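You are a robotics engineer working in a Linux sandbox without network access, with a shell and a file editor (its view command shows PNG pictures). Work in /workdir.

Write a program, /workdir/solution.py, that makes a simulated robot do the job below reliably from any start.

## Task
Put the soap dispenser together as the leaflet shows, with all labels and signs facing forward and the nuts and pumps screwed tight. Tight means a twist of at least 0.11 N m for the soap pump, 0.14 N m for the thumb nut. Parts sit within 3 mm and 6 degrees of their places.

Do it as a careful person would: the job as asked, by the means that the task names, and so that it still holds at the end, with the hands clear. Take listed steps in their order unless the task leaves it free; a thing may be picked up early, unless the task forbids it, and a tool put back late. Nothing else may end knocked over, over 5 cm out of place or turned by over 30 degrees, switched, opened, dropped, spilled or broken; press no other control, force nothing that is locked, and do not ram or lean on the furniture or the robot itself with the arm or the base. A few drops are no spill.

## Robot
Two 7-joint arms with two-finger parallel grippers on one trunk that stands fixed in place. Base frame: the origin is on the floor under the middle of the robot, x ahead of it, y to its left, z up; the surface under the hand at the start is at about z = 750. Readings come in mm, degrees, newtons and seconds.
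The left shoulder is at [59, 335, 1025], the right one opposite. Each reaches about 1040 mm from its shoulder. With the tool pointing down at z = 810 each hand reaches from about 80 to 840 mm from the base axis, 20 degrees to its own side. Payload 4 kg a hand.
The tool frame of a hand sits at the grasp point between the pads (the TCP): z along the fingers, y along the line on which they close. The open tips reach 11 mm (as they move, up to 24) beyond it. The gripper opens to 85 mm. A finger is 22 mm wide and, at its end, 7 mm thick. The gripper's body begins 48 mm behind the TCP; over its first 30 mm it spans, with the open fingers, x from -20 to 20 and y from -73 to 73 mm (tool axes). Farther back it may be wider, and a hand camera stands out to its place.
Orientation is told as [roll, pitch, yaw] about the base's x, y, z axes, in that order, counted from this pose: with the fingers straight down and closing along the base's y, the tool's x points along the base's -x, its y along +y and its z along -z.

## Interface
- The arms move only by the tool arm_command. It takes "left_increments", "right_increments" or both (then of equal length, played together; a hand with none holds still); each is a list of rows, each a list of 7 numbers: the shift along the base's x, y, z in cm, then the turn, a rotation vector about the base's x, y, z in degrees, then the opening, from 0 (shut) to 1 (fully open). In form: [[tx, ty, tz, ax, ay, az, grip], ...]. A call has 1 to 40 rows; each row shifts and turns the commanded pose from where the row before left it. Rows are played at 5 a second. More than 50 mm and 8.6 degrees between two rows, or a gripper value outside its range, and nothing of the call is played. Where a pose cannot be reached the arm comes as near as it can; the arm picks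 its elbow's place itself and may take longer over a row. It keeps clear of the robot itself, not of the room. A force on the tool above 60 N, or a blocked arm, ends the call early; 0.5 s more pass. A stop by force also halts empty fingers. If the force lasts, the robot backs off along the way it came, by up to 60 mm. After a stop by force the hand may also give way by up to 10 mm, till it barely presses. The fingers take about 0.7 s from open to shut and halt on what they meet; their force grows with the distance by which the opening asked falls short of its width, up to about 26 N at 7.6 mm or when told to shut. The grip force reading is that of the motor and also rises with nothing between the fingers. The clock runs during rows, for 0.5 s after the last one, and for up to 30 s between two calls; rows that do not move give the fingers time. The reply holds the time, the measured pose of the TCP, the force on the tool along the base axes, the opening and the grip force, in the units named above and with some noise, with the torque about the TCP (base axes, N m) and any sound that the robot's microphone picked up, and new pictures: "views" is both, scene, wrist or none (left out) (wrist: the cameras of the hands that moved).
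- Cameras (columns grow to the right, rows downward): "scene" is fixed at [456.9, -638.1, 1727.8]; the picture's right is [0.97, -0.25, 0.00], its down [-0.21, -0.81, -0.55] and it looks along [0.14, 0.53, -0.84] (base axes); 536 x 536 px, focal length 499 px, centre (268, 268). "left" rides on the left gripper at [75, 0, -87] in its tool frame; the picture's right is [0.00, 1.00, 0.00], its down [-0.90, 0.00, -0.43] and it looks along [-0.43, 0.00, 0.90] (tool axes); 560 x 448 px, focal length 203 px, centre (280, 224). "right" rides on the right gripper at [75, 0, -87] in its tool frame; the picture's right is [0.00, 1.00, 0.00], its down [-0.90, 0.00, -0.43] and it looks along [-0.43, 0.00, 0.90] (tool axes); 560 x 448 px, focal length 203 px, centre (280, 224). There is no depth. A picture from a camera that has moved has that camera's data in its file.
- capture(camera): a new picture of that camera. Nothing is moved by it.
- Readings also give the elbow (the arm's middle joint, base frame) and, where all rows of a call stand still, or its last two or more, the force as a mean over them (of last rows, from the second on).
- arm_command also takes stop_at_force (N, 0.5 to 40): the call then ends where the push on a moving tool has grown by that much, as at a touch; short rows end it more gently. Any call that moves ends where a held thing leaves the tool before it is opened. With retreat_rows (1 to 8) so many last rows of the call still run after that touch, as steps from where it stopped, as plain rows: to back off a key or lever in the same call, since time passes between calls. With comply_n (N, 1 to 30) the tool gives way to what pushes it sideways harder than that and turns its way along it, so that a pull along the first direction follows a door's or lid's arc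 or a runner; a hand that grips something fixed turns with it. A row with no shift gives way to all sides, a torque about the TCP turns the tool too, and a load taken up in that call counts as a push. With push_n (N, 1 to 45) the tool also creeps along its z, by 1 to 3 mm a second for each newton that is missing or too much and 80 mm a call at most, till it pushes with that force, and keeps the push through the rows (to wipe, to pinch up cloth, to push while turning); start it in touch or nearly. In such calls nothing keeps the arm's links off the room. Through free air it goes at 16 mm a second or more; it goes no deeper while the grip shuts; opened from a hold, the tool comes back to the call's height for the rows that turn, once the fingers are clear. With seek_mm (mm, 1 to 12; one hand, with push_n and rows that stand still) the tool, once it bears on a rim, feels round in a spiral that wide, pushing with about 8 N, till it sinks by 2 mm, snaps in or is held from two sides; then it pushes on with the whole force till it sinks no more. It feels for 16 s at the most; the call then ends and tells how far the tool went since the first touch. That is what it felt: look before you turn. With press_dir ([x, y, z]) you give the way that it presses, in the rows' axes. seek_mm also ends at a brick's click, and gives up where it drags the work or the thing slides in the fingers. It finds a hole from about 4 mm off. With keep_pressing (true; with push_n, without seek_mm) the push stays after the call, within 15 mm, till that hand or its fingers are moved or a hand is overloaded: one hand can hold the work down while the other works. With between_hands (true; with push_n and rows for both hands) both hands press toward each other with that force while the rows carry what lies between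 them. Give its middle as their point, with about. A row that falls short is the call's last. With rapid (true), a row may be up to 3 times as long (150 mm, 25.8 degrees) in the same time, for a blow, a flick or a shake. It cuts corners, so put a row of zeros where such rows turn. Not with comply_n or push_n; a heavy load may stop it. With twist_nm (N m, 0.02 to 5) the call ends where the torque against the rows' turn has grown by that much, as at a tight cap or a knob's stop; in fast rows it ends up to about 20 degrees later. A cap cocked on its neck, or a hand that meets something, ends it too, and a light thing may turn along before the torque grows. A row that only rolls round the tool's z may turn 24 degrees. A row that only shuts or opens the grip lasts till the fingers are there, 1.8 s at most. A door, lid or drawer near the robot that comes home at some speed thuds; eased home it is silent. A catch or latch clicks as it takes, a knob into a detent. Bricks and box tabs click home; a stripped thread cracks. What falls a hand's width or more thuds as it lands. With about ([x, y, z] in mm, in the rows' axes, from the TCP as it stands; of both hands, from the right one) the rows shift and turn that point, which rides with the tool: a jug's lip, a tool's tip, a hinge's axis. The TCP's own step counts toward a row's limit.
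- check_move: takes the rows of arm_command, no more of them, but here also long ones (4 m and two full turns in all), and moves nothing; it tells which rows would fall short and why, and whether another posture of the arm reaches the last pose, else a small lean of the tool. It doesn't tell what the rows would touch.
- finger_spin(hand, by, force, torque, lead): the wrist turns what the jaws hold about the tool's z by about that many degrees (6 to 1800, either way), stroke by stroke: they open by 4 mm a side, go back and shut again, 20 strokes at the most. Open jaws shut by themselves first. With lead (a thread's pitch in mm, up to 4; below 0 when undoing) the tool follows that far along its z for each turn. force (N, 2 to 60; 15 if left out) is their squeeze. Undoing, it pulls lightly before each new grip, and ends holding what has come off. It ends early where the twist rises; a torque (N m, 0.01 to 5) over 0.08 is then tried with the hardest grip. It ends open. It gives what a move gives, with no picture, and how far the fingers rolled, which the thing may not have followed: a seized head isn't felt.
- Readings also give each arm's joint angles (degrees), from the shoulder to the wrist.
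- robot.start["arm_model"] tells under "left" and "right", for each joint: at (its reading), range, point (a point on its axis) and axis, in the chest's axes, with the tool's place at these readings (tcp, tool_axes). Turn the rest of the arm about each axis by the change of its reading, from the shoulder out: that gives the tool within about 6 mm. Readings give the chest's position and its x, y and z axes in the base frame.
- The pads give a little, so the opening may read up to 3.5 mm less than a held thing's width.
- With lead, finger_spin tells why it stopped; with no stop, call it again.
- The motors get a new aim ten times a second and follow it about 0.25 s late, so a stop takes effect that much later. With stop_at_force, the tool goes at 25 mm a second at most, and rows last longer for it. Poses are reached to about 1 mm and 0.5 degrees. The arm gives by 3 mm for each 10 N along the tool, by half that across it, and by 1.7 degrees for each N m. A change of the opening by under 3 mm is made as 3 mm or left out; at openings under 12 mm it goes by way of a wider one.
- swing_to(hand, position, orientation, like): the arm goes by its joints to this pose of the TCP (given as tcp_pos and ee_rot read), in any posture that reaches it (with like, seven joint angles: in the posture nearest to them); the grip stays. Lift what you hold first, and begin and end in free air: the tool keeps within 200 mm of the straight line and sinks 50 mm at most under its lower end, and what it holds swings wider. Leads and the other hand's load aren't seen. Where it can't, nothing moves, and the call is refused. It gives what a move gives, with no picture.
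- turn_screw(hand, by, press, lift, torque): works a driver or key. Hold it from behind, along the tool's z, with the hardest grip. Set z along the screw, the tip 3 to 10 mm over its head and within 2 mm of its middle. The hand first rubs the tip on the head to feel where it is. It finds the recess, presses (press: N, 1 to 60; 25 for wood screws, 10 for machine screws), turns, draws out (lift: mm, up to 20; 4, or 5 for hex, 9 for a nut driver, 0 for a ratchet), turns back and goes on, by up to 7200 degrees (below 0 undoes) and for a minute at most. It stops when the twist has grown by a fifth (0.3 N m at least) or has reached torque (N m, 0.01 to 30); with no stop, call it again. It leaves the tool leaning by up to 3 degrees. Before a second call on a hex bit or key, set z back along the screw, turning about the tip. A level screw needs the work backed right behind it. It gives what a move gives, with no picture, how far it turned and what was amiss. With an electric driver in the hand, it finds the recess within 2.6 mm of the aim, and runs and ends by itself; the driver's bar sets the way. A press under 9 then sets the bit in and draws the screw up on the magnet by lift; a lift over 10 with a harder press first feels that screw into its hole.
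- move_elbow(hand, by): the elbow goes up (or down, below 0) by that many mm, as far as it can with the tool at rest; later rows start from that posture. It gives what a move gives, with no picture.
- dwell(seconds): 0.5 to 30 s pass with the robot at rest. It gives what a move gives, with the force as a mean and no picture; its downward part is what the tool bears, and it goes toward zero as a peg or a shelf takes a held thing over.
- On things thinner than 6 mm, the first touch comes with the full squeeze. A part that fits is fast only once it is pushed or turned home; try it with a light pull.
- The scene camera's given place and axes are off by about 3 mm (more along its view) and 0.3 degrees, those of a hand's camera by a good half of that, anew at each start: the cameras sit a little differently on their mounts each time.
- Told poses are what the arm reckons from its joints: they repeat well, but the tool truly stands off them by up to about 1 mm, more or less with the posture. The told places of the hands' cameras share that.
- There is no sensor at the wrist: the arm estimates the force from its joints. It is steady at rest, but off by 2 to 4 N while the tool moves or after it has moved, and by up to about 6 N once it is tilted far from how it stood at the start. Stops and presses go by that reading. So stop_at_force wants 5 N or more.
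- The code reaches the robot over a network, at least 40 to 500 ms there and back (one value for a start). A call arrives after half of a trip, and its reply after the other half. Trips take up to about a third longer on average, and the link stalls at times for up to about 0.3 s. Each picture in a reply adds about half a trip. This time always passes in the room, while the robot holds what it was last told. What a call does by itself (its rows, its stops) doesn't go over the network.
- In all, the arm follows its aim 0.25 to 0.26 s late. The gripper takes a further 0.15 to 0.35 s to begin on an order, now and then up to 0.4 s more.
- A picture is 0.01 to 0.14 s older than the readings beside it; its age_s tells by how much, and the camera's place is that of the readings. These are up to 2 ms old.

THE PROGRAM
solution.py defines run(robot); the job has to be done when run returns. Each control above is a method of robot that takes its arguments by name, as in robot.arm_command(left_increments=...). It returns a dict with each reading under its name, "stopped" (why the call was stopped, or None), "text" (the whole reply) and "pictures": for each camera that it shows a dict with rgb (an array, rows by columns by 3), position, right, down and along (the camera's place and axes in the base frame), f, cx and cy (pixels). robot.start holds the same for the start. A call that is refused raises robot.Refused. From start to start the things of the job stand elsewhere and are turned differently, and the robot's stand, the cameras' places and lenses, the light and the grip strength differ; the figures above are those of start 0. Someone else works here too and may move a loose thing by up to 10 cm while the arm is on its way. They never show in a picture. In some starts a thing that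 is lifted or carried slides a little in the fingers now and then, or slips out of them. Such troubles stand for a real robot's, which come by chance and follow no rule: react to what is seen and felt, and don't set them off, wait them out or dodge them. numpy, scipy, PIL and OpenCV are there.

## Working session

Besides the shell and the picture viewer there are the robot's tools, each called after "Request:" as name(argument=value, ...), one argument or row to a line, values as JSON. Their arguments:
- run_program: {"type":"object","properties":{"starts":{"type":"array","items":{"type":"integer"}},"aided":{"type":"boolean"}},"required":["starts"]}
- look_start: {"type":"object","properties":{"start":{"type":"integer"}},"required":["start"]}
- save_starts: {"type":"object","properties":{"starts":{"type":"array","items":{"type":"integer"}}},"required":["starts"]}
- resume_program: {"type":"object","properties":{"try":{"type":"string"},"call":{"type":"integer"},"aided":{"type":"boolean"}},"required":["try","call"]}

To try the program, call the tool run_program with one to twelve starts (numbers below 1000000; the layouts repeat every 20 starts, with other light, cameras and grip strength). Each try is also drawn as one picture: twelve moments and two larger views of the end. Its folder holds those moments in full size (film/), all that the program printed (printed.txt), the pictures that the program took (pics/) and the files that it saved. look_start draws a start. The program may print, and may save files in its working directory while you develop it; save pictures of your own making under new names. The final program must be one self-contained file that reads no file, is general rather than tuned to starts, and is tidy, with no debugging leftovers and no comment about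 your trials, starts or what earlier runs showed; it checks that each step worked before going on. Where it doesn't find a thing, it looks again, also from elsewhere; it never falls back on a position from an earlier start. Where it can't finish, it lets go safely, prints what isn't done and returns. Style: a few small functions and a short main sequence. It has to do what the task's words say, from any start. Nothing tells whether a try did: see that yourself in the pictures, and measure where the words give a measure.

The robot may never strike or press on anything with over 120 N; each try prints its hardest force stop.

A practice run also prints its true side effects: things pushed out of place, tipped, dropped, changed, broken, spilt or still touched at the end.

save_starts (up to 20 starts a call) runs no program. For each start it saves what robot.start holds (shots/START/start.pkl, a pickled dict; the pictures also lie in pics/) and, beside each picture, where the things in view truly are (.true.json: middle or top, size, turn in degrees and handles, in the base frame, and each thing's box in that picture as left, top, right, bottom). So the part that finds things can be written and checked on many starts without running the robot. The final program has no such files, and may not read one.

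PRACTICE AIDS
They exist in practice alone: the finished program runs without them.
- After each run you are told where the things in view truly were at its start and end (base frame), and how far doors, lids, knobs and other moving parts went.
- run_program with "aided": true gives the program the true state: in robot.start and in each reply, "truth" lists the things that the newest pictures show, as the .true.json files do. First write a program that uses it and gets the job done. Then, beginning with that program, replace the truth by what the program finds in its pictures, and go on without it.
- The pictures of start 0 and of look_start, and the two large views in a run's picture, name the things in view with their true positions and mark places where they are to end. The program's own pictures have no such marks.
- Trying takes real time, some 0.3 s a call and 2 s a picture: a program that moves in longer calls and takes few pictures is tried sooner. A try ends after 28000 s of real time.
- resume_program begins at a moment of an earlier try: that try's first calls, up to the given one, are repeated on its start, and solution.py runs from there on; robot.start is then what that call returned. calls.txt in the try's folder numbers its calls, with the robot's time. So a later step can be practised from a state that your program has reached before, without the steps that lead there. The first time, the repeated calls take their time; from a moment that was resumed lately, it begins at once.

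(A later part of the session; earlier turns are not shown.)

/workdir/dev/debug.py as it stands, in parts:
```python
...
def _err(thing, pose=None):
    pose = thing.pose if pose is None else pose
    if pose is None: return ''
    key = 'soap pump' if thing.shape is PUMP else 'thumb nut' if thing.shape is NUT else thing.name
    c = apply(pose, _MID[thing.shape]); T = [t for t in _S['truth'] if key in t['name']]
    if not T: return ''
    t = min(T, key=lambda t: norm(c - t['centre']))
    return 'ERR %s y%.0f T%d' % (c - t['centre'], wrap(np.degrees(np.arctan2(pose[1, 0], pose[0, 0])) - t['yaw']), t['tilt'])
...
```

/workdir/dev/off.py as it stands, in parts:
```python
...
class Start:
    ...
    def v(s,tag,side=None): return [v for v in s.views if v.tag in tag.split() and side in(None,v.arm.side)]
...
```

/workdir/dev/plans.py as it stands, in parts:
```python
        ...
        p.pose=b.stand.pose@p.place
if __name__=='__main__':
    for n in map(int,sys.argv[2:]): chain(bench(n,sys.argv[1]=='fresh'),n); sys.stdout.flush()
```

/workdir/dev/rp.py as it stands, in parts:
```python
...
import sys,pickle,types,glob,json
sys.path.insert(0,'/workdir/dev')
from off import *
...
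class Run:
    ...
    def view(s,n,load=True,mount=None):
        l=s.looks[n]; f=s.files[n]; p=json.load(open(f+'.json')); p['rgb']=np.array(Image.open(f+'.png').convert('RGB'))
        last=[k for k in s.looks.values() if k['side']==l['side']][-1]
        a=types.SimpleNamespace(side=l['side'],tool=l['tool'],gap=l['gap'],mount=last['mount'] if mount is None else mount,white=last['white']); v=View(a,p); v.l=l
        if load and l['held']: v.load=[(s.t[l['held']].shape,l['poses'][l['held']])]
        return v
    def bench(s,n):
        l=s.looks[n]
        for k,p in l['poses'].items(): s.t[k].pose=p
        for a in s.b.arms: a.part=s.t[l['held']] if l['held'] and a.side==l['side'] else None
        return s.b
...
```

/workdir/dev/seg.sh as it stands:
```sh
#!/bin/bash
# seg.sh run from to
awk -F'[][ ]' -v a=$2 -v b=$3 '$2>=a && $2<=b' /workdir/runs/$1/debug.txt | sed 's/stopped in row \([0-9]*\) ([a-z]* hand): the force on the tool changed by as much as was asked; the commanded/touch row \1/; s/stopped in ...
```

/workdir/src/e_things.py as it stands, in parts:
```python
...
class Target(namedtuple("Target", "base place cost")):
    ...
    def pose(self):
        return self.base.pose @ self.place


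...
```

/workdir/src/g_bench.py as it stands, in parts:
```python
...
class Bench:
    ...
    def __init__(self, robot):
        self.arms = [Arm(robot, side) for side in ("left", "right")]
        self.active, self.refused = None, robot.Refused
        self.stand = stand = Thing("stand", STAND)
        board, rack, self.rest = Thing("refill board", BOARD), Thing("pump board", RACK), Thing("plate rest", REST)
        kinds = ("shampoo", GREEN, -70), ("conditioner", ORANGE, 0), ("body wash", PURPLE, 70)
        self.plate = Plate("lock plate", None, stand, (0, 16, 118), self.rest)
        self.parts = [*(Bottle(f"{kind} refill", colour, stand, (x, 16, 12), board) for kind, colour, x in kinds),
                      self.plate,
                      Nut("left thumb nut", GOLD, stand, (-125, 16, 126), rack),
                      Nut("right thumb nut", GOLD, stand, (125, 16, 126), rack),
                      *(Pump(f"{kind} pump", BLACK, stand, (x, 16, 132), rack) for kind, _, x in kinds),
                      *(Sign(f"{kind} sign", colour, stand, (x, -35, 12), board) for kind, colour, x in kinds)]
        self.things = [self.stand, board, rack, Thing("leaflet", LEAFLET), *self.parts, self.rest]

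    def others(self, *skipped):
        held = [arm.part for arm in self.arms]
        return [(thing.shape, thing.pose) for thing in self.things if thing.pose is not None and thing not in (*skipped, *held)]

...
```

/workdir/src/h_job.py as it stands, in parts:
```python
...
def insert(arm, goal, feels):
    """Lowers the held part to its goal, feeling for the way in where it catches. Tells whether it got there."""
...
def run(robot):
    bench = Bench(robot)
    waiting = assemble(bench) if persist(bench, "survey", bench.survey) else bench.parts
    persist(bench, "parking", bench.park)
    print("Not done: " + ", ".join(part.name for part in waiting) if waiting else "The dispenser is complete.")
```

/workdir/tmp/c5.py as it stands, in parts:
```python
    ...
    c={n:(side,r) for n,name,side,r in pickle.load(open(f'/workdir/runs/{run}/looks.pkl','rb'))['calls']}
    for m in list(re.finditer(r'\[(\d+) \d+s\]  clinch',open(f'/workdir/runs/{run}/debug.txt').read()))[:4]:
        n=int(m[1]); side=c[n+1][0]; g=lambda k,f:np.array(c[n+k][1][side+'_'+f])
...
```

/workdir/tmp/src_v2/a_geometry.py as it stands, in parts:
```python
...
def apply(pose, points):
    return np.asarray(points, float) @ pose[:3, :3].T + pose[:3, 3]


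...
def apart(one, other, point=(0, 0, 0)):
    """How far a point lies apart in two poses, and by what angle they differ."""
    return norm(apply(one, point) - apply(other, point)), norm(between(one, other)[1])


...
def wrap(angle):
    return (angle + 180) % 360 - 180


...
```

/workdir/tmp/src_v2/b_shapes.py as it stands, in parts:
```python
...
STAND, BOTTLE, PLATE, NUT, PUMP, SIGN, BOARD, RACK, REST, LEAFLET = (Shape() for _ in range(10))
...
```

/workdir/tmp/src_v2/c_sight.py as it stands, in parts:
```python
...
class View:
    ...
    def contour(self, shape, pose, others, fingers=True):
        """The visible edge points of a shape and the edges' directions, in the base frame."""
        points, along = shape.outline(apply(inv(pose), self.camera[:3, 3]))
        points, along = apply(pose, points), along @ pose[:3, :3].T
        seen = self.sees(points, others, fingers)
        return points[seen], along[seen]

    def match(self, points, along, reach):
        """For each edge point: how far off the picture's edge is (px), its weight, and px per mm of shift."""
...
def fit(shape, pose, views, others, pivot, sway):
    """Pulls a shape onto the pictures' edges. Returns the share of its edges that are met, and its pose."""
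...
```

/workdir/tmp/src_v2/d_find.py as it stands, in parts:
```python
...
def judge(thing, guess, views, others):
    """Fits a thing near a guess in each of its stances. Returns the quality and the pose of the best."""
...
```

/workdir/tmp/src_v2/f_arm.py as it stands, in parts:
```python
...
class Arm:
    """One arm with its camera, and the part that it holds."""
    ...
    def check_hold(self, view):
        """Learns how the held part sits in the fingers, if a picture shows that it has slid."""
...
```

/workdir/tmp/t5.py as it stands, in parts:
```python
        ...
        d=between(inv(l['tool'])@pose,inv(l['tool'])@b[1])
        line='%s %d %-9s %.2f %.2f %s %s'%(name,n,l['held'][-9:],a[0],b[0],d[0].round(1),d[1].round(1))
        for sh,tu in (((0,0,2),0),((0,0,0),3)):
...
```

View /workdir/tmp/a.png

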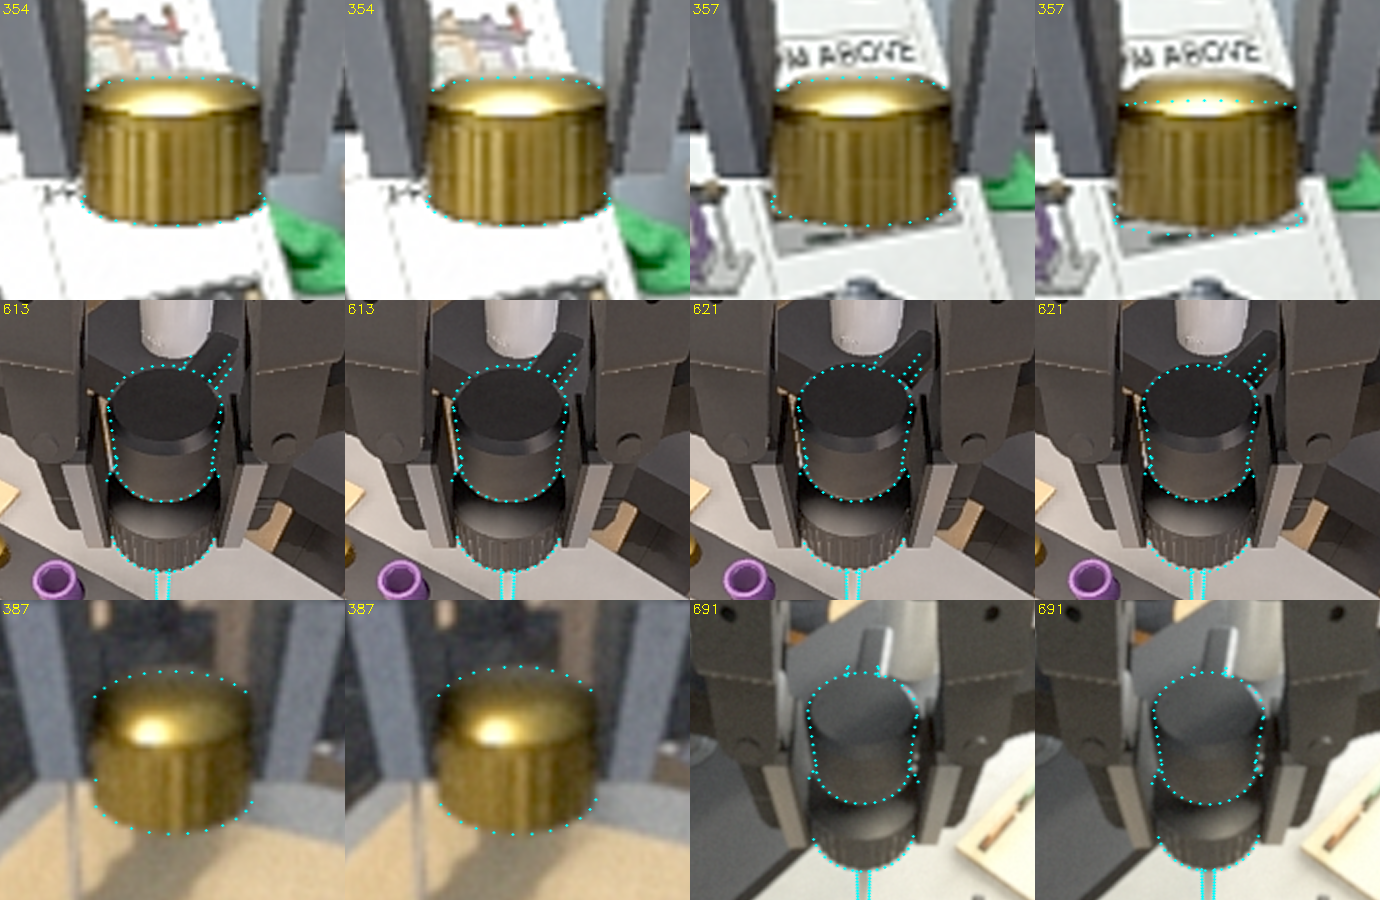

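```bash
cd /workdir && cat > dev/reg.py <<'EOF'
"""offline regression: reg.py hold|find runs..."""
import sys,re; sys.path.insert(0,'/workdir/dev')
from rp import *
import rp
MID = {STAND: (0, 0, 67.5), BOTTLE: (0, 0, 67.5), PLATE: (0, 0, 4), NUT: (0, 0, 7), PUMP: (0, -7.5, -26), SIGN: (0, 0, 14), BOARD: (0, 0, 8), RACK: (0, 0, 59), LEAFLET: (0, 0, 133), REST: (0, 0, 10)}
def err(t,pose,truth):
    key='soap pump' if t.shape is PUMP else 'thumb nut' if t.shape is NUT else t.name
    c=apply(pose,MID[t.shape]); T=[u for u in truth if key in u['name']]
    if not T: return None
    u=min(T,key=lambda u:norm(c-u['centre'])); tilt=np.degrees(np.arccos(np.clip(pose[2,2],-1,1)))
    y=wrap(np.degrees(np.arctan2(pose[1,0],pose[0,0]))-u['yaw']); y={NUT:0,PLATE:wrap(2*y)/2,SIGN:wrap(2*y)/2,BOTTLE:wrap(4*y)/4}.get(t.shape,y)*(u['tilt']<30)
    return np.r_[c-u['centre'],y,tilt-(min(u['tilt'],180-u['tilt']) if t.shape is PLATE else u['tilt'])]
def bad(e): return e is not None and (norm(e[:2])>2.3 or abs(e[2])>2.5 or abs(e[3])>3.5 or abs(e[4])>3)
np.set_printoptions(precision=1,suppress=True,linewidth=200)
def holds(run,only=''):
    R=Run(run)
    for n,l in R.looks.items():
        if not l['held'] or only not in l['held']: continue
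        t=R.t[l['held']]; v=R.view(n,False); t.pose=old=l['tool']@l['before']
        a=types.SimpleNamespace(part=t,tool=l['tool'],hold=l['before'],lowest=None); Arm.check_hold(a,v)
        s=[fit(t.shape,p,[v],[],l['tool'],(0.2,0.2,0.2,.01,.01,.01))[0] for p in (old,t.pose)]; e0,e1=err(t,old,l['truth']),err(t,t.pose,l['truth'])
        if max(apart(old,t.pose))>.01 or bad(e1): print(run[4:],n,t.name,'n%d'%len(v.contour(t.shape,old,[])[0]),'%.2f %.2f'%tuple(s),e0,e1,'BAD'*bad(e1),flush=True)
def episodes(run):
    R=Run(run); N=list(R.looks); picked=set(); seen=set()
    for line in open(R.dir+'/debug.txt'):
        if m:=re.match(r'\[(\d+) \d+s\]  picked (.*) [lr] -?\d',line): picked.add(m[2])
        if m:=re.match(r'\[(\d+) \d+s\]   find (.*) (\d+) v',line):
            n,name,k=int(m[1]),m[2],int(m[3]); i=N.index(n) if n in N else None
            if i is None or i<12 or not R.t[name].loose or R.looks[n]['poses'][name] is None or (n,name) in seen: continue
            seen.add((n,name)); L=N[i-k+1:i+1]; b=R.bench(n); t=R.t[name]; t.pose=R.looks[L[0]]['poses'][name]; t.origin=t.pose if name in picked else None
            if t.pose is not None: yield R,b,t,L
def finds(run,only='',top=1300):
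    tot=nb=0
    for R,b,t,L in episodes(run):
        if only not in t.name or L[-1]>top: continue
        V=[R.view(n) for n in L]; q,p=judge(t,t.pose,V,b.others(t)); truth=sum((R.looks[n]['truth'] for n in L),[]); e0,e=err(t,t.pose,truth),err(t,p,truth); tot+=1
        if bad(e) or q<.5: nb+=1; print(run[4:],L[-1],t.name,len(L),'v q%.2f'%q,e0,e,'BAD'*bad(e),flush=True)
    print(run,nb,'of',tot)
if __name__=='__main__':
    for r in sys.argv[3:]: dict(hold=holds,find=finds)[sys.argv[1]](r,sys.argv[2])
EOF
export OMP_NUM_THREADS=1; (time python3 dev/reg.py hold '' 034_start{0,2,4,5,11,16} > tmp/o1) 2>&1 | grep real & (time python3 dev/reg.py find '' 034_start{0,2,4,5,11,16} > tmp/o2) 2>&1 | grep real; wait; cat tmp/o1 tmp/o2
```

```text
real	0m1.435s
real	0m8.451s
```

```bash
cd /workdir && export OMP_NUM_THREADS=1; python3 dev/reg.py hold '' 034_start0 2>&1 | tail -5;  python3 dev/reg.py find '' 034_start0 2>&1 | tail -5
```

```text
                           ~~~~~~~~~~~~~~~~~~~~~~~~~~~~~~~~~~~~~~~~^^^^^^^^^^^^^^^
  File "/workdir/dev/reg.py", line 22, in holds
    if max(apart(old,t.pose))>.01 or bad(e1): print(run[4:],n,t.name,'n%d'%len(v.contour(t.shape,old,[])[0]),'%.2f %.2f'%tuple(s),e0,e1,'BAD'*bad(e1),flush=True)
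                                                                                                                                        ~~~~~^~~~~~~~
TypeError: can't multiply sequence by non-int of type 'numpy.bool'
                           ~~~~~~~~~~~~~~~~~~~~~~~~~~~~~~~~~~~~~~~~^^^^^^^^^^^^^^^
  File "/workdir/dev/reg.py", line 37, in finds
    if bad(e) or q<.5: nb+=1; print(run[4:],L[-1],t.name,len(L),'v q%.2f'%q,e0,e,'BAD'*bad(e),flush=True)
                                                                                 ~~~~~^~~~~~~
TypeError: can't multiply sequence by non-int of type 'numpy.bool'
```

```bash
cd /workdir && sed -i "s/^def bad(e): return e is not None and (\(.*\))$/def bad(e): return bool(e is not None and (\1))/" dev/reg.py; export OMP_NUM_THREADS=1; (time python3 dev/reg.py hold '' 034_start{0,2,4,5,11,16} > tmp/o1) 2>&1 | tail -3 & (time python3 dev/reg.py find '' 034_start{0,2,4,5,11,16} > tmp/o2) 2>&1 | tail -3; wait; cat tmp/o1 tmp/o2
```

```text
real	0m15.345s
user	0m13.526s
sys	0m0.486s
real	2m28.558s
user	2m21.107s
sys	0m2.498s
start0 412 right thumb nut n23 0.69 0.69 [ 0.6  0.3 -1.   0.  -3.9] [ 0.6  0.3 -1.   0.  -3.9] BAD
start0 416 right thumb nut n23 0.64 0.64 [-0.3 -0.3 -0.4  0.  -3.9] [-0.3 -0.3 -0.4  0.  -3.9] BAD
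start2 387 right thumb nut n20 0.56 0.72 [ 0.6 -0.6 -0.3  0.   0.1] [ 0.7 -0.8 -0.2  0.   3.5] BAD
start2 390 right thumb nut n24 0.72 0.72 [ 0.9 -0.2  0.2  0.  -3.9] [ 0.9 -0.2  0.2  0.  -3.9] BAD
start2 397 right thumb nut n24 0.72 0.72 [ 0.6 -0.2 -0.1  0.  -3.9] [ 0.6 -0.2 -0.1  0.  -3.9] BAD
start4 150 body wash refill n120 0.50 0.78 [0.7 0.6 1.4 0.4 0.2] [ 0.5  0.9 -1.3 -0.1  0.3] 
start4 752 shampoo sign n73 0.57 0.67 [ 0.1  1.2 -0.3 -0.1  0.1] [-0.6  1.2 -0.8 -0.1  0.9] 
start4 789 shampoo sign n75 0.56 0.68 [-0.4  0.9  0.4  0.2  0.2] [ 1.6  0.2 -0.9  0.2  0.6] 
start4 840 conditioner sign n73 0.59 0.81 [ 0.5  0.1  0.1 -0.3  0. ] [ 2.5  0.2 -2.3 -0.4  1.1] BAD
start4 921 body wash sign n75 0.47 0.75 [-1.8  1.3  2.4 -0.3 -1.9] [ 0.6  0.4 -0.1 -0.4  1.1] 
start5 179 lock plate n156 0.47 0.81 [-0.1 -0.2 -0.9 -0.3 -4.7] [ 0.1 -1.3 -1.2 -0.2 -0.6] 
start5 357 right thumb nut n13 0.47 0.57 [-0.3 -0.3  0.7  0.   0.2] [-2.6  0.9 -0.8  0.   7. ] BAD
start5 381 right thumb nut n22 0.76 0.76 [ 0.2 -0.2  0.1  0.  -5. ] [ 0.2 -0.2  0.1  0.  -5. ] BAD
start5 385 right thumb nut n22 0.75 0.75 [ 0.1 -0.6  0.1  0.  -5. ] [ 0.1 -0.6  0.1  0.  -5. ] BAD
start5 536 shampoo pump n96 0.62 0.67 [ 1.1 -0.9  0.1  4.5 -0.9] [ 0.1 -0.8 -0.7  0.6 -0.1] 
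start5 618 conditioner pump n50 0.53 0.53 [ 1.4 -1.3 -1.1  6.  -0.9] [ 1.4 -1.3 -1.1  6.  -0.9] BAD
start5 621 conditioner pump n50 0.50 0.50 [ 1.1 -1.  -1.1  6.5 -0.9] [ 1.1 -1.  -1.1  6.5 -0.9] BAD
start5 700 body wash pump n104 0.60 0.75 [ 1.3  0.5 -0.1  0.6 -0.9] [-0.   0.4 -0.8  0.1  0.4] 
start5 890 body wash sign n73 0.52 0.74 [ 0.4 -0.4 -0.3 -0.4  0.3] [ 1.7 -0.4 -0.6 -0.4  0.4] 
start5 923 body wash sign n75 0.28 0.81 [-2.  -1.2  4.4 -0.4 -1.8] [ 0.  -1.   0.6 -0.4  1.7] 
start11 115 conditioner refill n127 0.50 0.87 [-0.4 -0.3  5.5 -0.1  0. ] [-0.5  0.2 -0.4 -0.1  0.1] 
start11 204 lock plate n182 0.39 0.73 [-0.   1.3  5.4  0.2  0.2] [0.1 1.6 0.6 0.2 0.2] 
start11 213 lock plate n156 0.54 0.69 [ 0.   1.8 -0.1  0.2 -3.6] [-0.3  1.5  0.1  0.5 -1.9] 
start11 217 lock plate n160 0.61 0.73 [-0.5  1.2  0.1  0.2 -1.8] [-0.6  1.1 -0.  -0.2  0.2] 
start11 251 lock plate n179 0.40 0.74 [-0.9  0.6  4.   0.2  0.2] [-0.4  1.2  0.1 -0.   0.1] 
start11 317 lock plate n168 0.28 0.74 [0.  0.9 6.  0.  0.2] [ 0.2  0.9 -0.4  0.   0.3] 
start11 691 conditioner pump n77 0.62 0.69 [-1.7  0.2 -0.8  6.9  0.2] [-2.1  0.7 -0.3  5.9  1.1] BAD
start11 694 conditioner pump n47 0.63 0.63 [-1.7  0.8 -0.6  5.9 -0.9] [-1.7  0.8 -0.6  5.9 -0.9] BAD
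start11 699 conditioner pump n47 0.65 0.65 [-1.2  0.7  0.2  5.9 -0.9] [-1.2  0.7  0.2  5.9 -0.9] BAD
start11 702 conditioner pump n47 0.63 0.63 [-1.9  1.  -0.5  5.9 -0.9] [-1.9  1.  -0.5  5.9 -0.9] BAD
start11 783 body wash pump n98 0.57 0.66 [-0.2  0.2  0.1  0.3 -0.8] [-1.4  1.1  0.4  0.4  1.3] 
start11 987 conditioner sign n56 0.53 0.63 [-0.8  0.  -1.   0.3  0.3] [-0.4 -0.3 -0.6  0.3  1. ] 
start11 1274 body wash sign n75 0.40 0.69 [-0.   0.2  1.7  0.   0. ] [-1.   0.2 -0.9  0.1  0.8] 
start11 1311 body wash sign n75 0.20 0.67 [-0.7  0.7  4.   0.3  0.2] [ 0.7 -0.7 -0.6  0.3  0.4] 
start16 52 shampoo refill n143 0.48 0.90 [-0.3 -0.2 -1.5 10.6  0.2] [-0.7  0.  -1.5  1.2  0.2] 
start16 151 body wash refill n30 0.15 0.15 [ 0.1 -1.8  2.9 -0.3  0.2] [ 0.1 -1.8  2.9 -0.3  0.2] BAD
start16 628 conditioner pump n47 0.55 0.55 [ 1.9 -1.3  2.1  0.4  0.2] [ 1.9 -1.3  2.1  0.4  0.2] BAD
start16 838 conditioner sign n58 0.27 0.76 [-3.2 -1.7  0.5  0.2 -0.7] [-0.5 -1.   1.6  0.3  1.5] 
start0 381 right thumb nut 2 v q0.74 [ 0.9 -1.5 -4.   0.   4. ] [-0.4  1.1 -2.2  0.   4. ] BAD
start0 383 right thumb nut 3 v q0.76 [ 0.9 -1.5 -4.   0.   4. ] [-0.6  1.5 -1.5  0.   4. ] BAD
start0 386 right thumb nut 4 v q0.67 [ 0.9 -1.5 -4.   0.   4. ] [-0.6  1.2 -1.1  0.   4. ] BAD
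start0 390 right thumb nut 1 v q0.78 [ 0.   0.  -0.9  0.  -1.5] [ 0.  -0.3 -0.8  0.  -3.5] BAD
start0 393 right thumb nut 2 v q0.70 [ 0.   0.  -0.9  0.  -1.5] [ 0.1 -0.4 -0.1  0.   4. ] BAD
start0 398 right thumb nut 2 v q0.76 [ 0.1 -0.5  0.1  0.   4. ] [ 0.3 -0.6 -1.   0.   4. ] BAD
start0 400 right thumb nut 3 v q0.76 [ 0.1 -0.5  0.1  0.   4. ] [ 0.4 -0.5 -1.1  0.   4. ] BAD
start0 403 right thumb nut 1 v q0.81 [ 0.1 -0.5 -1.   0.  -2.1] [-0.2  0.1 -1.1  0.  -3.9] BAD
start0 406 right thumb nut 2 v q0.75 [ 0.1 -0.5 -1.   0.  -2.1] [ 0.   0.1 -0.7  0.  -3.8] BAD
034_start0 9 of 58
start2 937 body wash sign 1 v q0.83 [ 0.5 -0.3 -0.   0.1  0. ] [-1.6  2.6  0.1  3.3 11.3] BAD
start2 958 body wash sign 1 v q0.83 [ 0.3 -0.4 -0.   0.1  0. ] [-1.8  2.6  0.4  3.6 11.5] BAD
start2 979 body wash sign 1 v q0.82 [ 0.4 -0.3 -0.   0.2  0. ] [-1.9  2.3  0.4  3.5 12.2] BAD
start2 1000 body wash sign 1 v q0.81 [ 0.3 -0.3 -0.   0.1  0. ] [-1.6  2.1 -0.   3.7 11.9] BAD
034_start2 4 of 139
start4 230 left thumb nut 2 v q0.39 [0.  0.4 1.3 0.  0.3] [-0.1  0.3  0.6  0.   0. ] 
start4 232 left thumb nut 3 v q0.46 [0.  0.4 1.3 0.  0.3] [0.8 0.9 0.4 0.  0. ] 
start4 707 shampoo sign 1 v q0.68 [-0.   1.  -0.1  0.   0. ] [-1.4 -2.3 -2.1 -1.6 10.5] BAD
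start4 724 shampoo sign 1 v q0.81 [-0.   1.  -0.   0.1  0. ] [-1.7 -2.2 -1.2 -1.6 10.3] BAD
start4 743 shampoo sign 1 v q0.72 [ 0.   1.  -0.1  0.1  0. ] [ 0.3 -2.8 -0.5  0.4  0. ] BAD
start4 851 conditioner sign 2 v q0.61 [ 2.4  1.1 -2.3  0.1  0.1] [ 0.4 -3.8 -1.1  0.6  0. ] BAD
start4 884 conditioner sign 2 v q0.81 [-0.8 -0.1  0.3  0.2  0. ] [-1.  -0.3  0.9 -0.2  4.4] BAD
start4 888 conditioner sign 4 v q0.79 [-0.8 -0.1  0.3  0.2  0. ] [-1.3 -0.6  0.9 -0.2  4.7] BAD
start4 890 conditioner sign 5 v q0.79 [-0.8 -0.1  0.3  0.2  0. ] [-1.3 -0.6  0.9 -0.2  4.8] BAD
start4 902 body wash sign 2 v q0.73 [-0.5  1.   0.  -0.1  0. ] [ 1.3  0.3 -0.3 -0.4  8.5] BAD
034_start4 10 of 123
start5 367 right thumb nut 2 v q0.00 [ 42.5  89.8 129.6   0.  -85.6] [ 42.9  89.9 131.4   0.  -86. ] BAD
start5 369 right thumb nut 3 v q0.00 [ 42.5  89.8 129.6   0.  -85.6] [ 41.2  90.  132.2   0.  -86. ] BAD
start5 372 right thumb nut 1 v q0.85 [-0.1  0.3 -0.3  0.  -2.6] [ 0.2  0.1 -0.4  0.  -5.3] BAD
start5 375 right thumb nut 2 v q0.88 [-0.1  0.3 -0.3  0.  -2.6] [ 0.1  0.1 -0.1  0.  -4.7] BAD
start5 395 right thumb nut 2 v q0.70 [ 0.   7.1  5.5  0.  35. ] [-0.1  0.7  3.8  0.   0. ] BAD
034_start5 5 of 108
start11 87 conditioner refill 2 v q0.48 [ 0.4  0.1  0.4 -0.6  0. ] [-0.1  0.3  0.4 -0.7  0. ] 
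start11 291 body wash pump 6 v q0.49 [ 0.4  0.8 -0.8  0.5  0. ] [ 0.4  0.8 -1.   0.7  0. ] 
start11 291 shampoo sign 6 v q0.50 [-0.3  0.8 -0.   0.   0. ] [-0.3  0.8 -0.  -0.   0. ] 
start11 291 conditioner sign 6 v q0.47 [-0.2  0.8 -0.   0.   0. ] [-0.2  0.8 -0.   0.   0. ] 
start11 338 left thumb nut 2 v q0.67 [ 0.3  0.5 -1.2  0.  90. ] [ 0.1  1.1 -0.9  0.  79.2] BAD
start11 757 conditioner pump 2 v q0.00 [ 0.8 -0.6  1.  -2.3  0. ] [-0.4  0.5  0.1 -0.3  0. ] 
start11 862 shampoo sign 1 v q0.76 [0.1 0.4 0.  0.1 0. ] [-2.8 -2.  -0.3 -3.1 11.7] BAD
start11 883 shampoo sign 1 v q0.72 [ 0.   0.3 -0.1  0.   0. ] [-2.9 -1.9 -0.3 -3.7 12.3] BAD
start11 928 shampoo sign 2 v q0.62 [-0.4  0.7 -0.3  0.   0.1] [-2.4  1.1 -0.2  2.2  0. ] BAD
start11 930 shampoo sign 3 v q0.57 [-0.4  0.7 -0.3  0.   0.1] [-2.8  1.3  0.   2.5  0. ] BAD
start11 950 shampoo sign 2 v q0.00 [-0.5  1.9 -0.9  0.2  0. ] [-6.1  2.  -1.6  0.6  0. ] BAD
start11 998 conditioner sign 2 v q0.04 [-0.4  0.3 -0.4  0.   0. ] [-0.6  0.6 -0.   0.2  0. ] 
start11 1018 conditioner sign 2 v q0.07 [-0.2  1.1  0.2 -0.1  0. ] [-1.1  1.6  0.1 -0.1  0. ] 
start11 1022 conditioner sign 2 v q0.00 [-0.9  1.8  0.2  0.2  0. ] [-0.8  0.6 -0.   0.3  0. ] 
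start11 1026 conditioner sign 2 v q0.00 [-0.9  1.8  0.2  0.2  0. ] [-0.8  0.6 -0.   0.3  0. ] 
start11 1030 conditioner sign 2 v q0.00 [-0.9  1.8  0.2  0.2  0. ] [-0.8  0.6 -0.   0.3  0. ] 
start11 1034 conditioner sign 2 v q0.00 [-0.9  1.8  0.2  0.2  0. ] [-0.8  0.6 -0.   0.3  0. ] 
start11 1038 conditioner sign 2 v q0.00 [-0.9  1.8  0.2  0.2  0. ] [-0.8  0.6 -0.   0.3  0. ] 
start11 1042 conditioner sign 2 v q0.31 [-0.9  1.8  0.2  0.2  0. ] [0.6 2.6 0.1 0.7 0. ] BAD
start11 1048 conditioner sign 2 v q0.00 [-0.9  1.8  0.2  0.2  0. ] [-0.8  0.6 -0.   0.3  0. ] 
start11 1052 conditioner sign 2 v q0.00 [-0.9  1.8  0.2  0.2  0. ] [-0.8  0.6 -0.   0.3  0. ] 
start11 1056 conditioner sign 2 v q0.00 [-0.9  1.8  0.2  0.2  0. ] [-0.8  0.6 -0.   0.3  0. ] 
start11 1060 conditioner sign 2 v q0.37 [-0.9  1.8  0.2  0.2  0. ] [-0.8  0.6 -0.   0.3  0. ] 
start11 1064 conditioner sign 2 v q0.00 [-0.9  1.8  0.2  0.2  0. ] [-0.8  0.6 -0.   0.3  0. ] 
start11 1068 conditioner sign 2 v q0.09 [-0.9  1.8  0.2  0.2  0. ] [-0.7  0.6  0.   0.3  0. ] 
start11 1076 conditioner sign 4 v q0.47 [-0.9  1.8  0.2  0.2  0. ] [-0.3  0.5 -0.6 -0.3  0. ] 
start11 1078 conditioner sign 5 v q0.47 [-0.9  1.8  0.2  0.2  0. ] [-0.3  0.5 -0.6 -0.3  0. ] 
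start11 1081 conditioner sign 6 v q0.41 [-0.9  1.8  0.2  0.2  0. ] [-0.3  0.6 -0.9 -0.4  0. ] 
start11 1087 conditioner sign 7 v q0.39 [-0.9  1.8  0.2  0.2  0. ] [-0.4  0.5 -0.2 -0.3  0. ] 
start11 1108 conditioner sign 2 v q0.01 [0.1 1.5 0.1 0.  0. ] [-0.6  1.5 -0.   0.   0. ] 
start11 1112 conditioner sign 2 v q0.00 [-0.7  1.8  0.1  0.3  0. ] [-0.6  0.5 -0.   0.3  0. ] 
start11 1116 conditioner sign 2 v q0.00 [-0.7  1.8  0.1  0.3  0. ] [-0.6  0.5 -0.   0.3  0. ] 
start11 1120 conditioner sign 2 v q0.00 [-0.7  1.8  0.1  0.3  0. ] [-0.6  0.5 -0.   0.3  0. ] 
start11 1124 conditioner sign 2 v q0.00 [-0.7  1.8  0.1  0.3  0. ] [-0.6  0.5 -0.   0.3  0. ] 
start11 1128 conditioner sign 2 v q0.00 [-0.7  1.8  0.1  0.3  0. ] [-0.6  0.5 -0.   0.3  0. ] 
start11 1132 conditioner sign 2 v q0.34 [-0.7  1.8  0.1  0.3  0. ] [0.7 2.9 0.1 1.1 0. ] BAD
start11 1138 conditioner sign 2 v q0.00 [-0.7  1.8  0.1  0.3  0. ] [-0.6  0.5 -0.   0.3  0. ] 
start11 1142 conditioner sign 2 v q0.00 [-0.7  1.8  0.1  0.3  0. ] [-0.6  0.5 -0.   0.3  0. ] 
start11 1146 conditioner sign 2 v q0.00 [-0.7  1.8  0.1  0.3  0. ] [-0.6  0.5 -0.   0.3  0. ] 
start11 1150 conditioner sign 2 v q0.37 [-0.7  1.8  0.1  0.3  0. ] [-0.6  0.5 -0.   0.3  0. ] 
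start11 1154 conditioner sign 2 v q0.00 [-0.7  1.8  0.1  0.3  0. ] [-0.6  0.5 -0.   0.3  0. ] 
start11 1158 conditioner sign 2 v q0.27 [-0.7  1.8  0.1  0.3  0. ] [-0.5  0.5 -0.   0.3  0. ] 
start11 1166 conditioner sign 4 v q0.50 [-0.7  1.8  0.1  0.3  0. ] [-0.3  1.  -0.5 -0.2  0. ] 
start11 1168 conditioner sign 5 v q0.50 [-0.7  1.8  0.1  0.3  0. ] [-0.3  1.  -0.6 -0.2  0. ] 
start11 1171 conditioner sign 6 v q0.44 [-0.7  1.8  0.1  0.3  0. ] [-0.2  1.  -0.3 -0.3  0. ] 
start11 1177 conditioner sign 7 v q0.40 [-0.7  1.8  0.1  0.3  0. ] [-0.7  0.6 -0.  -0.2  0. ] 
start11 1198 conditioner sign 2 v q0.03 [ 0.2  1.4  0.4 -0.2  0. ] [-0.1  0.3  0.6  5.5  0. ] BAD
start11 1202 conditioner sign 2 v q0.00 [-0.8  1.7  0.4  0.1  0. ] [-0.7  0.5 -0.   0.2  0. ] 
start11 1206 conditioner sign 2 v q0.00 [-0.8  1.7  0.4  0.1  0. ] [-0.7  0.5 -0.   0.2  0. ] 
start11 1210 conditioner sign 2 v q0.00 [-0.8  1.7  0.4  0.1  0. ] [-0.7  0.5 -0.   0.2  0. ] 
start11 1214 conditioner sign 2 v q0.03 [-0.8  1.7  0.4  0.1  0. ] [-0.7  0.5  0.   0.2  0. ] 
start11 1218 conditioner sign 2 v q0.00 [-0.8  1.7  0.4  0.1  0. ] [-0.7  0.5 -0.   0.2  0. ] 
start11 1222 conditioner sign 2 v q0.41 [-0.8  1.7  0.4  0.1  0. ] [0.5 3.  0.4 1.  0. ] BAD
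start11 1228 conditioner sign 2 v q0.00 [-0.8  1.7  0.4  0.1  0. ] [-0.7  0.5 -0.   0.2  0. ] 
start11 1232 conditioner sign 2 v q0.00 [-0.8  1.7  0.4  0.1  0. ] [-0.7  0.5 -0.   0.2  0. ] 
start11 1236 conditioner sign 2 v q0.00 [-0.8  1.7  0.4  0.1  0. ] [-0.7  0.5 -0.   0.2  0. ] 
start11 1240 conditioner sign 2 v q0.39 [-0.8  1.7  0.4  0.1  0. ] [-0.7  0.5 -0.   0.2  0. ] 
start11 1244 conditioner sign 2 v q0.00 [-0.8  1.7  0.4  0.1  0. ] [-0.7  0.5 -0.   0.2  0. ] 
start11 1248 conditioner sign 2 v q0.28 [-0.8  1.7  0.4  0.1  0. ] [-0.7  0.5 -0.   0.2  0. ] 
034_start11 59 of 179
start16 104 conditioner refill 3 v q0.77 [-0.4 -0.3 -1.2  0.3  0.1] [ 1.3 -2.2  0.6  0.1  0. ] BAD
start16 107 conditioner refill 4 v q0.80 [-0.4 -0.3 -1.2  0.3  0.1] [ 1.2 -2.3  0.7  0.2  0. ] BAD
start16 111 conditioner refill 5 v q0.81 [-0.4 -0.3 -1.2  0.3  0.1] [ 1.2 -2.2  0.7  0.2  0. ] BAD
start16 115 conditioner refill 6 v q0.80 [-0.4 -0.3 -1.2  0.3  0.1] [ 1.  -2.2  0.7  0.2  0. ] BAD
start16 139 body wash refill 1 v q0.85 [-0.6  0.4 -0.8  0.5  0. ] [ 2.  -1.2  0.5  0.5  0. ] BAD
start16 142 body wash refill 2 v q0.81 [-0.6  0.4 -0.8  0.5  0. ] [ 1.8 -1.4  1.5  0.4  0. ] BAD
start16 829 conditioner sign 1 v q0.69 [-0.5  0.4 -1.   0.1  0. ] [-2.7  1.6 -0.3  0.6  0. ] BAD
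start16 832 conditioner sign 2 v q0.70 [-0.5  0.4 -1.   0.1  0. ] [ 0.5 -0.5  0.5  1.3 12.5] BAD
start16 849 conditioner sign 2 v q0.79 [-0.2  0.   1.9  0.4  0.2] [ 0.5 -0.5  3.3  1.4  0. ] BAD
start16 851 conditioner sign 3 v q0.80 [-0.2  0.   1.9  0.4  0.2] [ 0.5 -0.4  3.4  1.3  0. ] BAD
034_start16 10 of 98
```

```bash
cd /workdir && dev/seg.sh 034_start16 0 42 170 | grep -v "orient\|IN_PL" | head -50; dev/seg.sh 034_start16 96 182 170 | grep -v "orient\|IN_PL" | head -70
```

```text
[0 0s] ===== survey
[0 0s] SURVEY
[4 12s]  look l 449.6,119.7,1059.9 lean 0,0 yaw 90 roll -56/-55
[6 16s]  look l 539.2,259.6,1059.9 lean 0,0 yaw 180 roll 6/14
[8 20s]  look l 450.0,330.0,1059.7 lean -0,-0 yaw -90 roll 85/97
[12 28s]  look r 450.4,-120.5,1060.7 lean -0,-0 yaw -90 roll 57/55
[14 32s]  look r 540.9,-260.1,1060.5 lean -0,-0 yaw 180 roll -6/-14
[16 36s]  look r 450.5,-329.9,1060.6 lean -0,0 yaw 90 roll -85/-98
[16 36s]   find stand 6 v True q 0.57/0.57 n2 528.1,-120.9,750.0 y-77.5 t0.0 ERR [-0.9 -0.9  0.5] y0 T0 2.9s
[18 42s]  look r 528.1,-121.3,974.7 lean 0,-0 yaw 91 roll -105/-120
[20 47s]  look r 528.5,-121.5,975.1 lean -0,0 yaw -149 roll 2/0
[22 51s]  look r 528.0,-122.1,975.3 lean -0,-0 yaw -29 roll 109/120
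[26 63s]  look l 528.2,-121.5,974.8 lean 0,0 yaw -107 roll 113/120
[28 67s]  look l 528.7,-122.2,975.1 lean 0,0 yaw 133 roll -1/0
[30 72s]  look l 529.3,-121.7,974.9 lean 0,-0 yaw 13 roll -116/-120
[30 72s]   find stand 6 v True q 0.65/0.65 n1 527.7,-121.3,750.0 y-77.7 t0.0 ERR [-1.3 -1.3  0.5] y0 T0 0.3s
[30 72s]   find refill board 6 v True q 0.67/0.67 n2 554.8,220.5,750.0 y-89.9 t0.0  1.7s
[30 72s]   find pump board 6 v True q 0.79/0.79 n2 558.4,-427.1,750.0 y-98.7 t0.0 ERR [ 0.4 -2.1  0. ] y0 T0 1.6s
[30 72s]   find leaflet 6 v True q 0.66/0.66 n2 843.8,-99.8,750.0 y-87.0 t0.0 ERR [0.8 0.2 0. ] y-0 T0 2.6s
[30 72s]   find shampoo refill 6 v True q 0.83/0.83 n8 645.7,124.7,756.7 y17.8 t0.0 ERR [-0.3 -0.3 -0.8] y-0 T0 3.4s
[30 72s]   find conditioner refill 6 v True q 0.86/0.86 n8 594.9,298.1,756.1 y84.1 t0.0 ERR [-0.1  0.1 -1.4] y179 T0 3.2s
[30 72s]   find body wash refill 6 v True q 0.85/0.85 n8 614.6,219.7,756.3 y3.4 t0.0 ERR [-0.4 -0.3 -1.2] y90 T0 3.0s
[30 72s]   find lock plate 6 v True q 0.66/0.66 n8 664.0,-110.9,768.6 y87.7 t0.0 ERR [ 0.  -0.9 -1.4] y-179 T0 3.0s
[30 72s]   find left thumb nut 6 v True q 0.00/0.87 n8 637.3,-491.2,757.8 y-0.1 t0.0 ERR [ 1.3 -3.2 -0.2] y92 T0 1.0s
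[30 72s]   find right thumb nut 6 v True q 0.00/0.85 n8 490.2,-420.4,759.4 y0.7 t0.0 ERR [ 1.2 -1.4  1.4] y176 T0 1.1s
[30 72s]   find shampoo pump 6 v True q 0.64/0.74 n6 608.6,-363.5,869.3 y-98.2 t1.6 ERR [ 1.9 -1.3  1.1] y1 T0 1.1s
[30 72s]   find conditioner pump 6 v True q 0.00/0.66 n6 587.3,-502.3,868.6 y-98.1 t0.0 ERR [ 0.8 -2.3  0.6] y1 T0 1.0s
[30 72s]   find body wash pump 6 v True q 0.00/0.64 n6 597.1,-432.7,869.7 y-99.9 t0.0 ERR [-0.3 -1.4  1.7] y-1 T0 1.0s
[30 72s]   find shampoo sign 6 v True q 0.00/0.73 n3 479.8,220.5,758.0 y-90.0 t0.0 ERR [-0.2  0.5 -0. ] y0 T0 0.6s
[30 72s]   find conditioner sign 6 v True q 0.00/0.76 n3 479.1,147.9,755.9 y-90.0 t0.0 ERR [-0.9 -0.1 -2.1] y-0 T0 0.6s
[30 72s]   find body wash sign 6 v True q 0.69/0.69 n3 479.7,292.4,758.0 y-89.9 t0.0 ERR [-0.3  0.4 -0. ] y0 T0 0.5s
[30 72s] ===== done survey True
[30 72s] ===== shampoo refill
[32 110s]  look l 651.6,185.7,975.6 lean -0,-0 yaw -95 roll 90/103
[34 117s]  look l 604.3,82.9,975.4 lean -0,-0 yaw 45 roll -100/-106
[34 117s]   find refill board 2 v True q 0.79/0.79 n1 554.6,220.9,750.0 y-90.0 t0.0 ERR [-0.4  0.9 -0. ] y-0 T0 0.1s
[34 117s]   find shampoo refill 2 v True q 0.87/0.87 n1 645.5,125.2,756.9 y17.4 t0.0 ERR [-0.5  0.2 -0.6] y-1 T0 0.1s
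[36 122s]  look l 700.2,100.0,976.0 lean -1,-3 yaw 155 roll -4/-3
[36 122s]   find refill board 3 v True q 0.79/0.79 n1 554.6,220.8,750.0 y-90.0 t0.0 ERR [-0.4  0.8 -0. ] y-0 T0 0.1s
[36 122s]   find shampoo refill 3 v True q 0.83/0.83 n1 645.5,125.2,756.8 y17.5 t0.0 ERR [-0.5  0.2 -0.7] y-1 T0 0.1s
[39 130s]  look l 661.3,66.6,894.4 lean -0,-0 yaw 105 roll -47/-47
[39 130s]   find refill board 4 v True q 0.77/0.77 n1 554.6,220.8,750.0 y-90.0 t0.0 ERR [-0.4  0.8 -0. ] y-0 T0 0.1s
[39 130s]   find shampoo refill 4 v True q 0.84/0.84 n1 645.5,125.2,756.8 y17.5 t0.0 ERR [-0.5  0.2 -0.7] y-1 T0 0.1s
[39 130s] PLAN shampoo refill left grip [  0.   -0.  133.2   0.    0.  180. ] to stand -70.0,16.0,12.0 y0.0 t0.0 rolls 42 -33 0.6s
[100 274s]  look r 554.9,-174.8,975.1 lean 0,-0 yaw 102 roll -79/-102
[102 282s]  look r 495.6,-79.9,975.2 lean 0,0 yaw -38 roll 106/106
[102 282s]   find stand 2 v True q 0.72/0.72 n1 528.9,-121.6,750.0 y-77.9 t0.0 ERR [-0.1 -1.6  0.5] y0 T0 0.2s
[102 282s]   find conditioner refill 2 v True q 0.82/0.82 n1 543.8,-117.9,762.8 y-78.4 t0.0 ERR [ 0.8 -1.9  1.3] y-0 T0 0.1s
[104 287s]  look r 593.9,-83.8,975.3 lean 0,-0 yaw -148 roll 12/3
[104 287s]   find stand 3 v True q 0.72/0.72 n1 528.8,-121.8,750.0 y-77.8 t0.0 ERR [-0.2 -1.8  0.5] y0 T0 0.3s
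[104 287s]   find conditioner refill 3 v True q 0.77/0.77 n1 544.2,-118.3,762.1 y-77.8 t0.0 ERR [ 1.2 -2.3  0.6] y0 T0 0.2s
[107 293s]  look r 551.4,-56.6,923.1 lean 0,-0 yaw -98 roll 53/47
[107 293s]   find stand 4 v True q 0.73/0.73 n1 528.7,-121.7,750.0 y-77.8 t0.0 ERR [-0.3 -1.7  0.5] y0 T0 0.4s
[107 293s]   find conditioner refill 4 v True q 0.80/0.80 n1 544.2,-118.3,762.2 y-77.7 t0.0 ERR [ 1.2 -2.3  0.7] y0 T0 0.3s
[111 304s]  look r 600.1,-134.3,897.3 lean 0,0 yaw 162 roll -26/-44
[111 304s]   find stand 5 v True q 0.72/0.72 n1 528.5,-121.7,750.0 y-77.8 t0.0 ERR [-0.5 -1.7  0.5] y0 T0 0.4s
[111 304s]   find conditioner refill 5 v True q 0.81/0.81 n1 544.1,-118.2,762.2 y-77.8 t0.0 ERR [ 1.1 -2.2  0.7] y0 T0 0.3s
[115 315s]  look r 519.2,-172.1,897.6 lean -0,0 yaw 67 roll -107/-140
[115 315s]   find stand 6 v True q 0.72/0.72 n1 528.3,-121.7,750.0 y-77.8 t0.0 ERR [-0.7 -1.7  0.5] y0 T0 0.5s
[115 315s]   find conditioner refill 6 v True q 0.80/0.80 n1 543.9,-118.1,762.2 y-77.7 t0.0 ERR [ 0.9 -2.1  0.7] y0 T0 0.3s
[115 315s] ===== done conditioner refill True
[115 315s] ===== body wash refill
[122 333s]  look l 610.9,279.1,975.2 lean 0,0 yaw -89 roll 85/103
[124 340s]  look l 576.2,173.2,975.3 lean 0,-0 yaw 51 roll -100/-106
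[124 340s]   find refill board 2 v True q 0.80/0.80 n1 553.9,220.2,750.0 y-90.1 t0.0 ERR [-1.1  0.2 -0. ] y-0 T0 0.1s
[124 340s]   find body wash refill 2 v True q 0.87/0.87 n1 614.4,220.3,756.6 y-86.4 t0.0 ERR [-0.6  0.3 -0.9] y1 T0 0.1s
[126 345s]  look l 670.4,200.5,975.3 lean -0,0 yaw 161 roll -7/-3
[126 345s]   find refill board 3 v True q 0.80/0.80 n1 553.9,220.2,750.0 y-90.1 t0.0 ERR [-1.1  0.2 -0. ] y-0 T0 0.1s
[126 345s]   find body wash refill 3 v True q 0.85/0.85 n1 614.4,220.4,756.5 y-86.7 t0.0 ERR [-0.6  0.4 -1. ] y0 T0 0.1s
[129 353s]  look l 635.3,163.1,893.6 lean 0,-0 yaw 111 roll -47/-47
[129 353s]   find refill board 4 v True q 0.80/0.80 n1 554.0,220.3,750.0 y-90.1 t0.0 ERR [-1.   0.3 -0. ] y-0 T0 0.1s
[129 353s]   find body wash refill 4 v True q 0.86/0.86 n1 614.4,220.5,756.6 y-86.6 t0.0 ERR [-0.6  0.5 -0.9] y0 T0 0.2s
[133 363s]  look l 664.7,251.4,893.9 lean -0,-0 yaw -149 roll 34/44
[133 363s]   find refill board 5 v True q 0.79/0.79 n1 553.9,220.4,750.0 y-90.0 t0.0 ERR [-1.1  0.4 -0. ] y-0 T0 0.2s
[133 363s]   find body wash refill 5 v True q 0.86/0.86 n1 614.4,220.4,756.7 y-86.5 t0.0 ERR [-0.6  0.4 -0.8] y0 T0 0.2s
[133 363s] PLAN body wash refill right grip [  4.8  -0.   90.2   0.   30.  180. ] to stand 70.0,16.0,12.0 y0.0 t0.0 rolls -114 -64 0.6s
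[139 377s]  look r 613.3,214.2,971.4 lean 31,0 yaw 93 roll -114/-120
[139 377s]   find body wash refill 1 v True q 0.85/0.85 n1 617.0,218.8,758.0 y-86.5 t0.0 ERR [ 2.  -1.2  0.5] y0 T0 0.1s
[142 382s]  look r 618.5,213.9,929.8 lean 30,2 yaw 93 roll -114/-119
[142 382s]   find body wash refill 2 v True q 0.81/0.81 n1 616.8,218.5,759.1 y-86.6 t0.0 ERR [ 1.8 -1.5  1.6] y0 T0 0.1s
[145 390s]  picked body wash refill r 617.7,213.4,878.3 lean 30,2 yaw 93 roll -110/-116 gap 48.0
[148 396s]  look r 559.7,-191.2,1040.8 lean 29,6 yaw 102 roll -69/-77 held ERR [-0.3 -1.5  2.4] y0 T0
[148 396s]   find stand 1 v True q 0.77/0.77 n1 528.7,-121.6,750.0 y-78.0 t0.0 ERR [-0.3 -1.6  0.5] y-0 T0 0.1s
[151 406s]  look r 560.0,-191.4,887.3 lean 29,6 yaw 102 roll -56/-67 held ERR [ 0.1 -1.8  2.9] y-0 T0
[151 406s]   find stand 2 v True q 0.69/0.69 n1 528.7,-121.4,750.0 y-78.3 t0.0 ERR [-0.3 -1.4  0.5] y-0 T0 0.1s
[151 406s]  insert goal 559.6,-191.2,852.9 aim err [ 0.1 -0.   0.3] [-0.  -0.2 -0.2]
[152 410s]    > r touch row 18 [559.2, -191.6, 856.0] F [0.1, -0.8, 3.3] [-0.08, 0.12, 0.02] gap 48.0
[152 410s]  inserted True [-0.4 -0.4  3.1] [-0.1 -0.1 -0. ]
[152 410s]  let go r 559.2,-191.6,856.0 lean 29,6 yaw 102 roll -54/-64 70.4,15.7,15.1 y-0.0 t0.1
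[157 416s]  look r 563.6,-246.7,974.8 lean 0,0 yaw 95 roll -85/-101
[159 424s]  look r 516.6,-143.2,974.7 lean -0,-0 yaw -45 roll 98/105
[159 424s]   find stand 2 v True q 0.71/0.71 n1 528.4,-121.3,750.0 y-77.8 t0.0 ERR [-0.6 -1.3  0.5] y0 T0 0.2s
[159 424s]   find body wash refill 2 v True q 0.77/0.77 n1 558.7,-186.4,762.0 y-77.9 t0.0 ERR [ 0.7 -1.4  0.5] y0 T0 0.2s
[161 429s]  look r 613.3,-160.4,975.1 lean -0,0 yaw -155 roll 6/3
[161 429s]   find stand 3 v True q 0.71/0.71 n1 528.5,-121.7,750.0 y-77.7 t0.0 ERR [-0.5 -1.7  0.5] y0 T0 0.3s
[161 429s]   find body wash refill 3 v True q 0.74/0.74 n1 558.9,-186.8,762.1 y-77.7 t0.0 ERR [ 0.9 -1.8  0.6] y0 T0 0.2s
[164 436s]  look r 574.3,-128.8,925.4 lean -0,-0 yaw -106 roll 45/47
[164 436s]   find stand 4 v True q 0.73/0.73 n1 528.4,-121.8,750.0 y-77.7 t0.0 ERR [-0.6 -1.8  0.5] y0 T0 0.3s
[164 436s]   find body wash refill 4 v True q 0.76/0.76 n1 558.8,-187.0,762.2 y-77.7 t0.0 ERR [ 0.8 -2.   0.7] y0 T0 0.3s
[168 446s]  look r 613.0,-212.4,901.6 lean 0,-0 yaw 155 roll -33/-43
[168 446s]   find stand 5 v True q 0.73/0.73 n1 528.3,-121.8,750.0 y-77.7 t0.0 ERR [-0.7 -1.8  0.5] y0 T0 0.4s
[168 446s]   find body wash refill 5 v True q 0.76/0.76 n1 558.8,-186.9,762.2 y-77.7 t0.0 ERR [ 0.8 -1.9  0.7] y0 T0 0.2s
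[172 455s]  look r 528.0,-239.2,925.4 lean -0,0 yaw 60 roll -116/-139
[172 455s]   find stand 6 v True q 0.73/0.73 n1 528.2,-121.7,750.0 y-77.7 t0.0 ERR [-0.8 -1.7  0.5] y0 T0 0.4s
[172 455s]   find body wash refill 6 v True q 0.77/0.77 n1 558.7,-186.8,762.3 y-77.7 t0.0 ERR [ 0.7 -1.8  0.8] y0 T0 0.2s
[176 470s]  look r 499.2,-176.4,902.4 lean 0,0 yaw -10 roll 130/142
[176 470s]   find stand 7 v True q 0.72/0.72 n1 528.2,-121.5,750.0 y-77.7 t0.0 ERR [-0.8 -1.5  0.5] y0 T0 0.5s
[176 470s]   find body wash refill 7 v True q 0.77/0.77 n1 558.7,-186.6,762.3 y-77.6 t0.0 ERR [ 0.7 -1.6  0.8] y0 T0 0.3s
[176 470s] ===== done body wash refill True
[176 470s] ===== lock plate
[179 481s]  look r 668.0,-170.0,974.7 lean 0,-0 yaw 95 roll -92/-103
[181 488s]  look r 619.3,-69.0,975.0 lean -0,-0 yaw -45 roll 102/106
[181 488s]   find lock plate 2 v True q 0.87/0.87 n1 665.0,-111.9,770.7 y87.2 t0.0 ERR [ 1.  -1.9  0.7] y-180 T0 0.1s
[181 488s] PLAN lock plate right grip [  0.   -0.   21.1   0.    0.  180. ] to stand 0.0,16.0,118.0 y180.0 t0.0 rolls 62 71 0.0s
```

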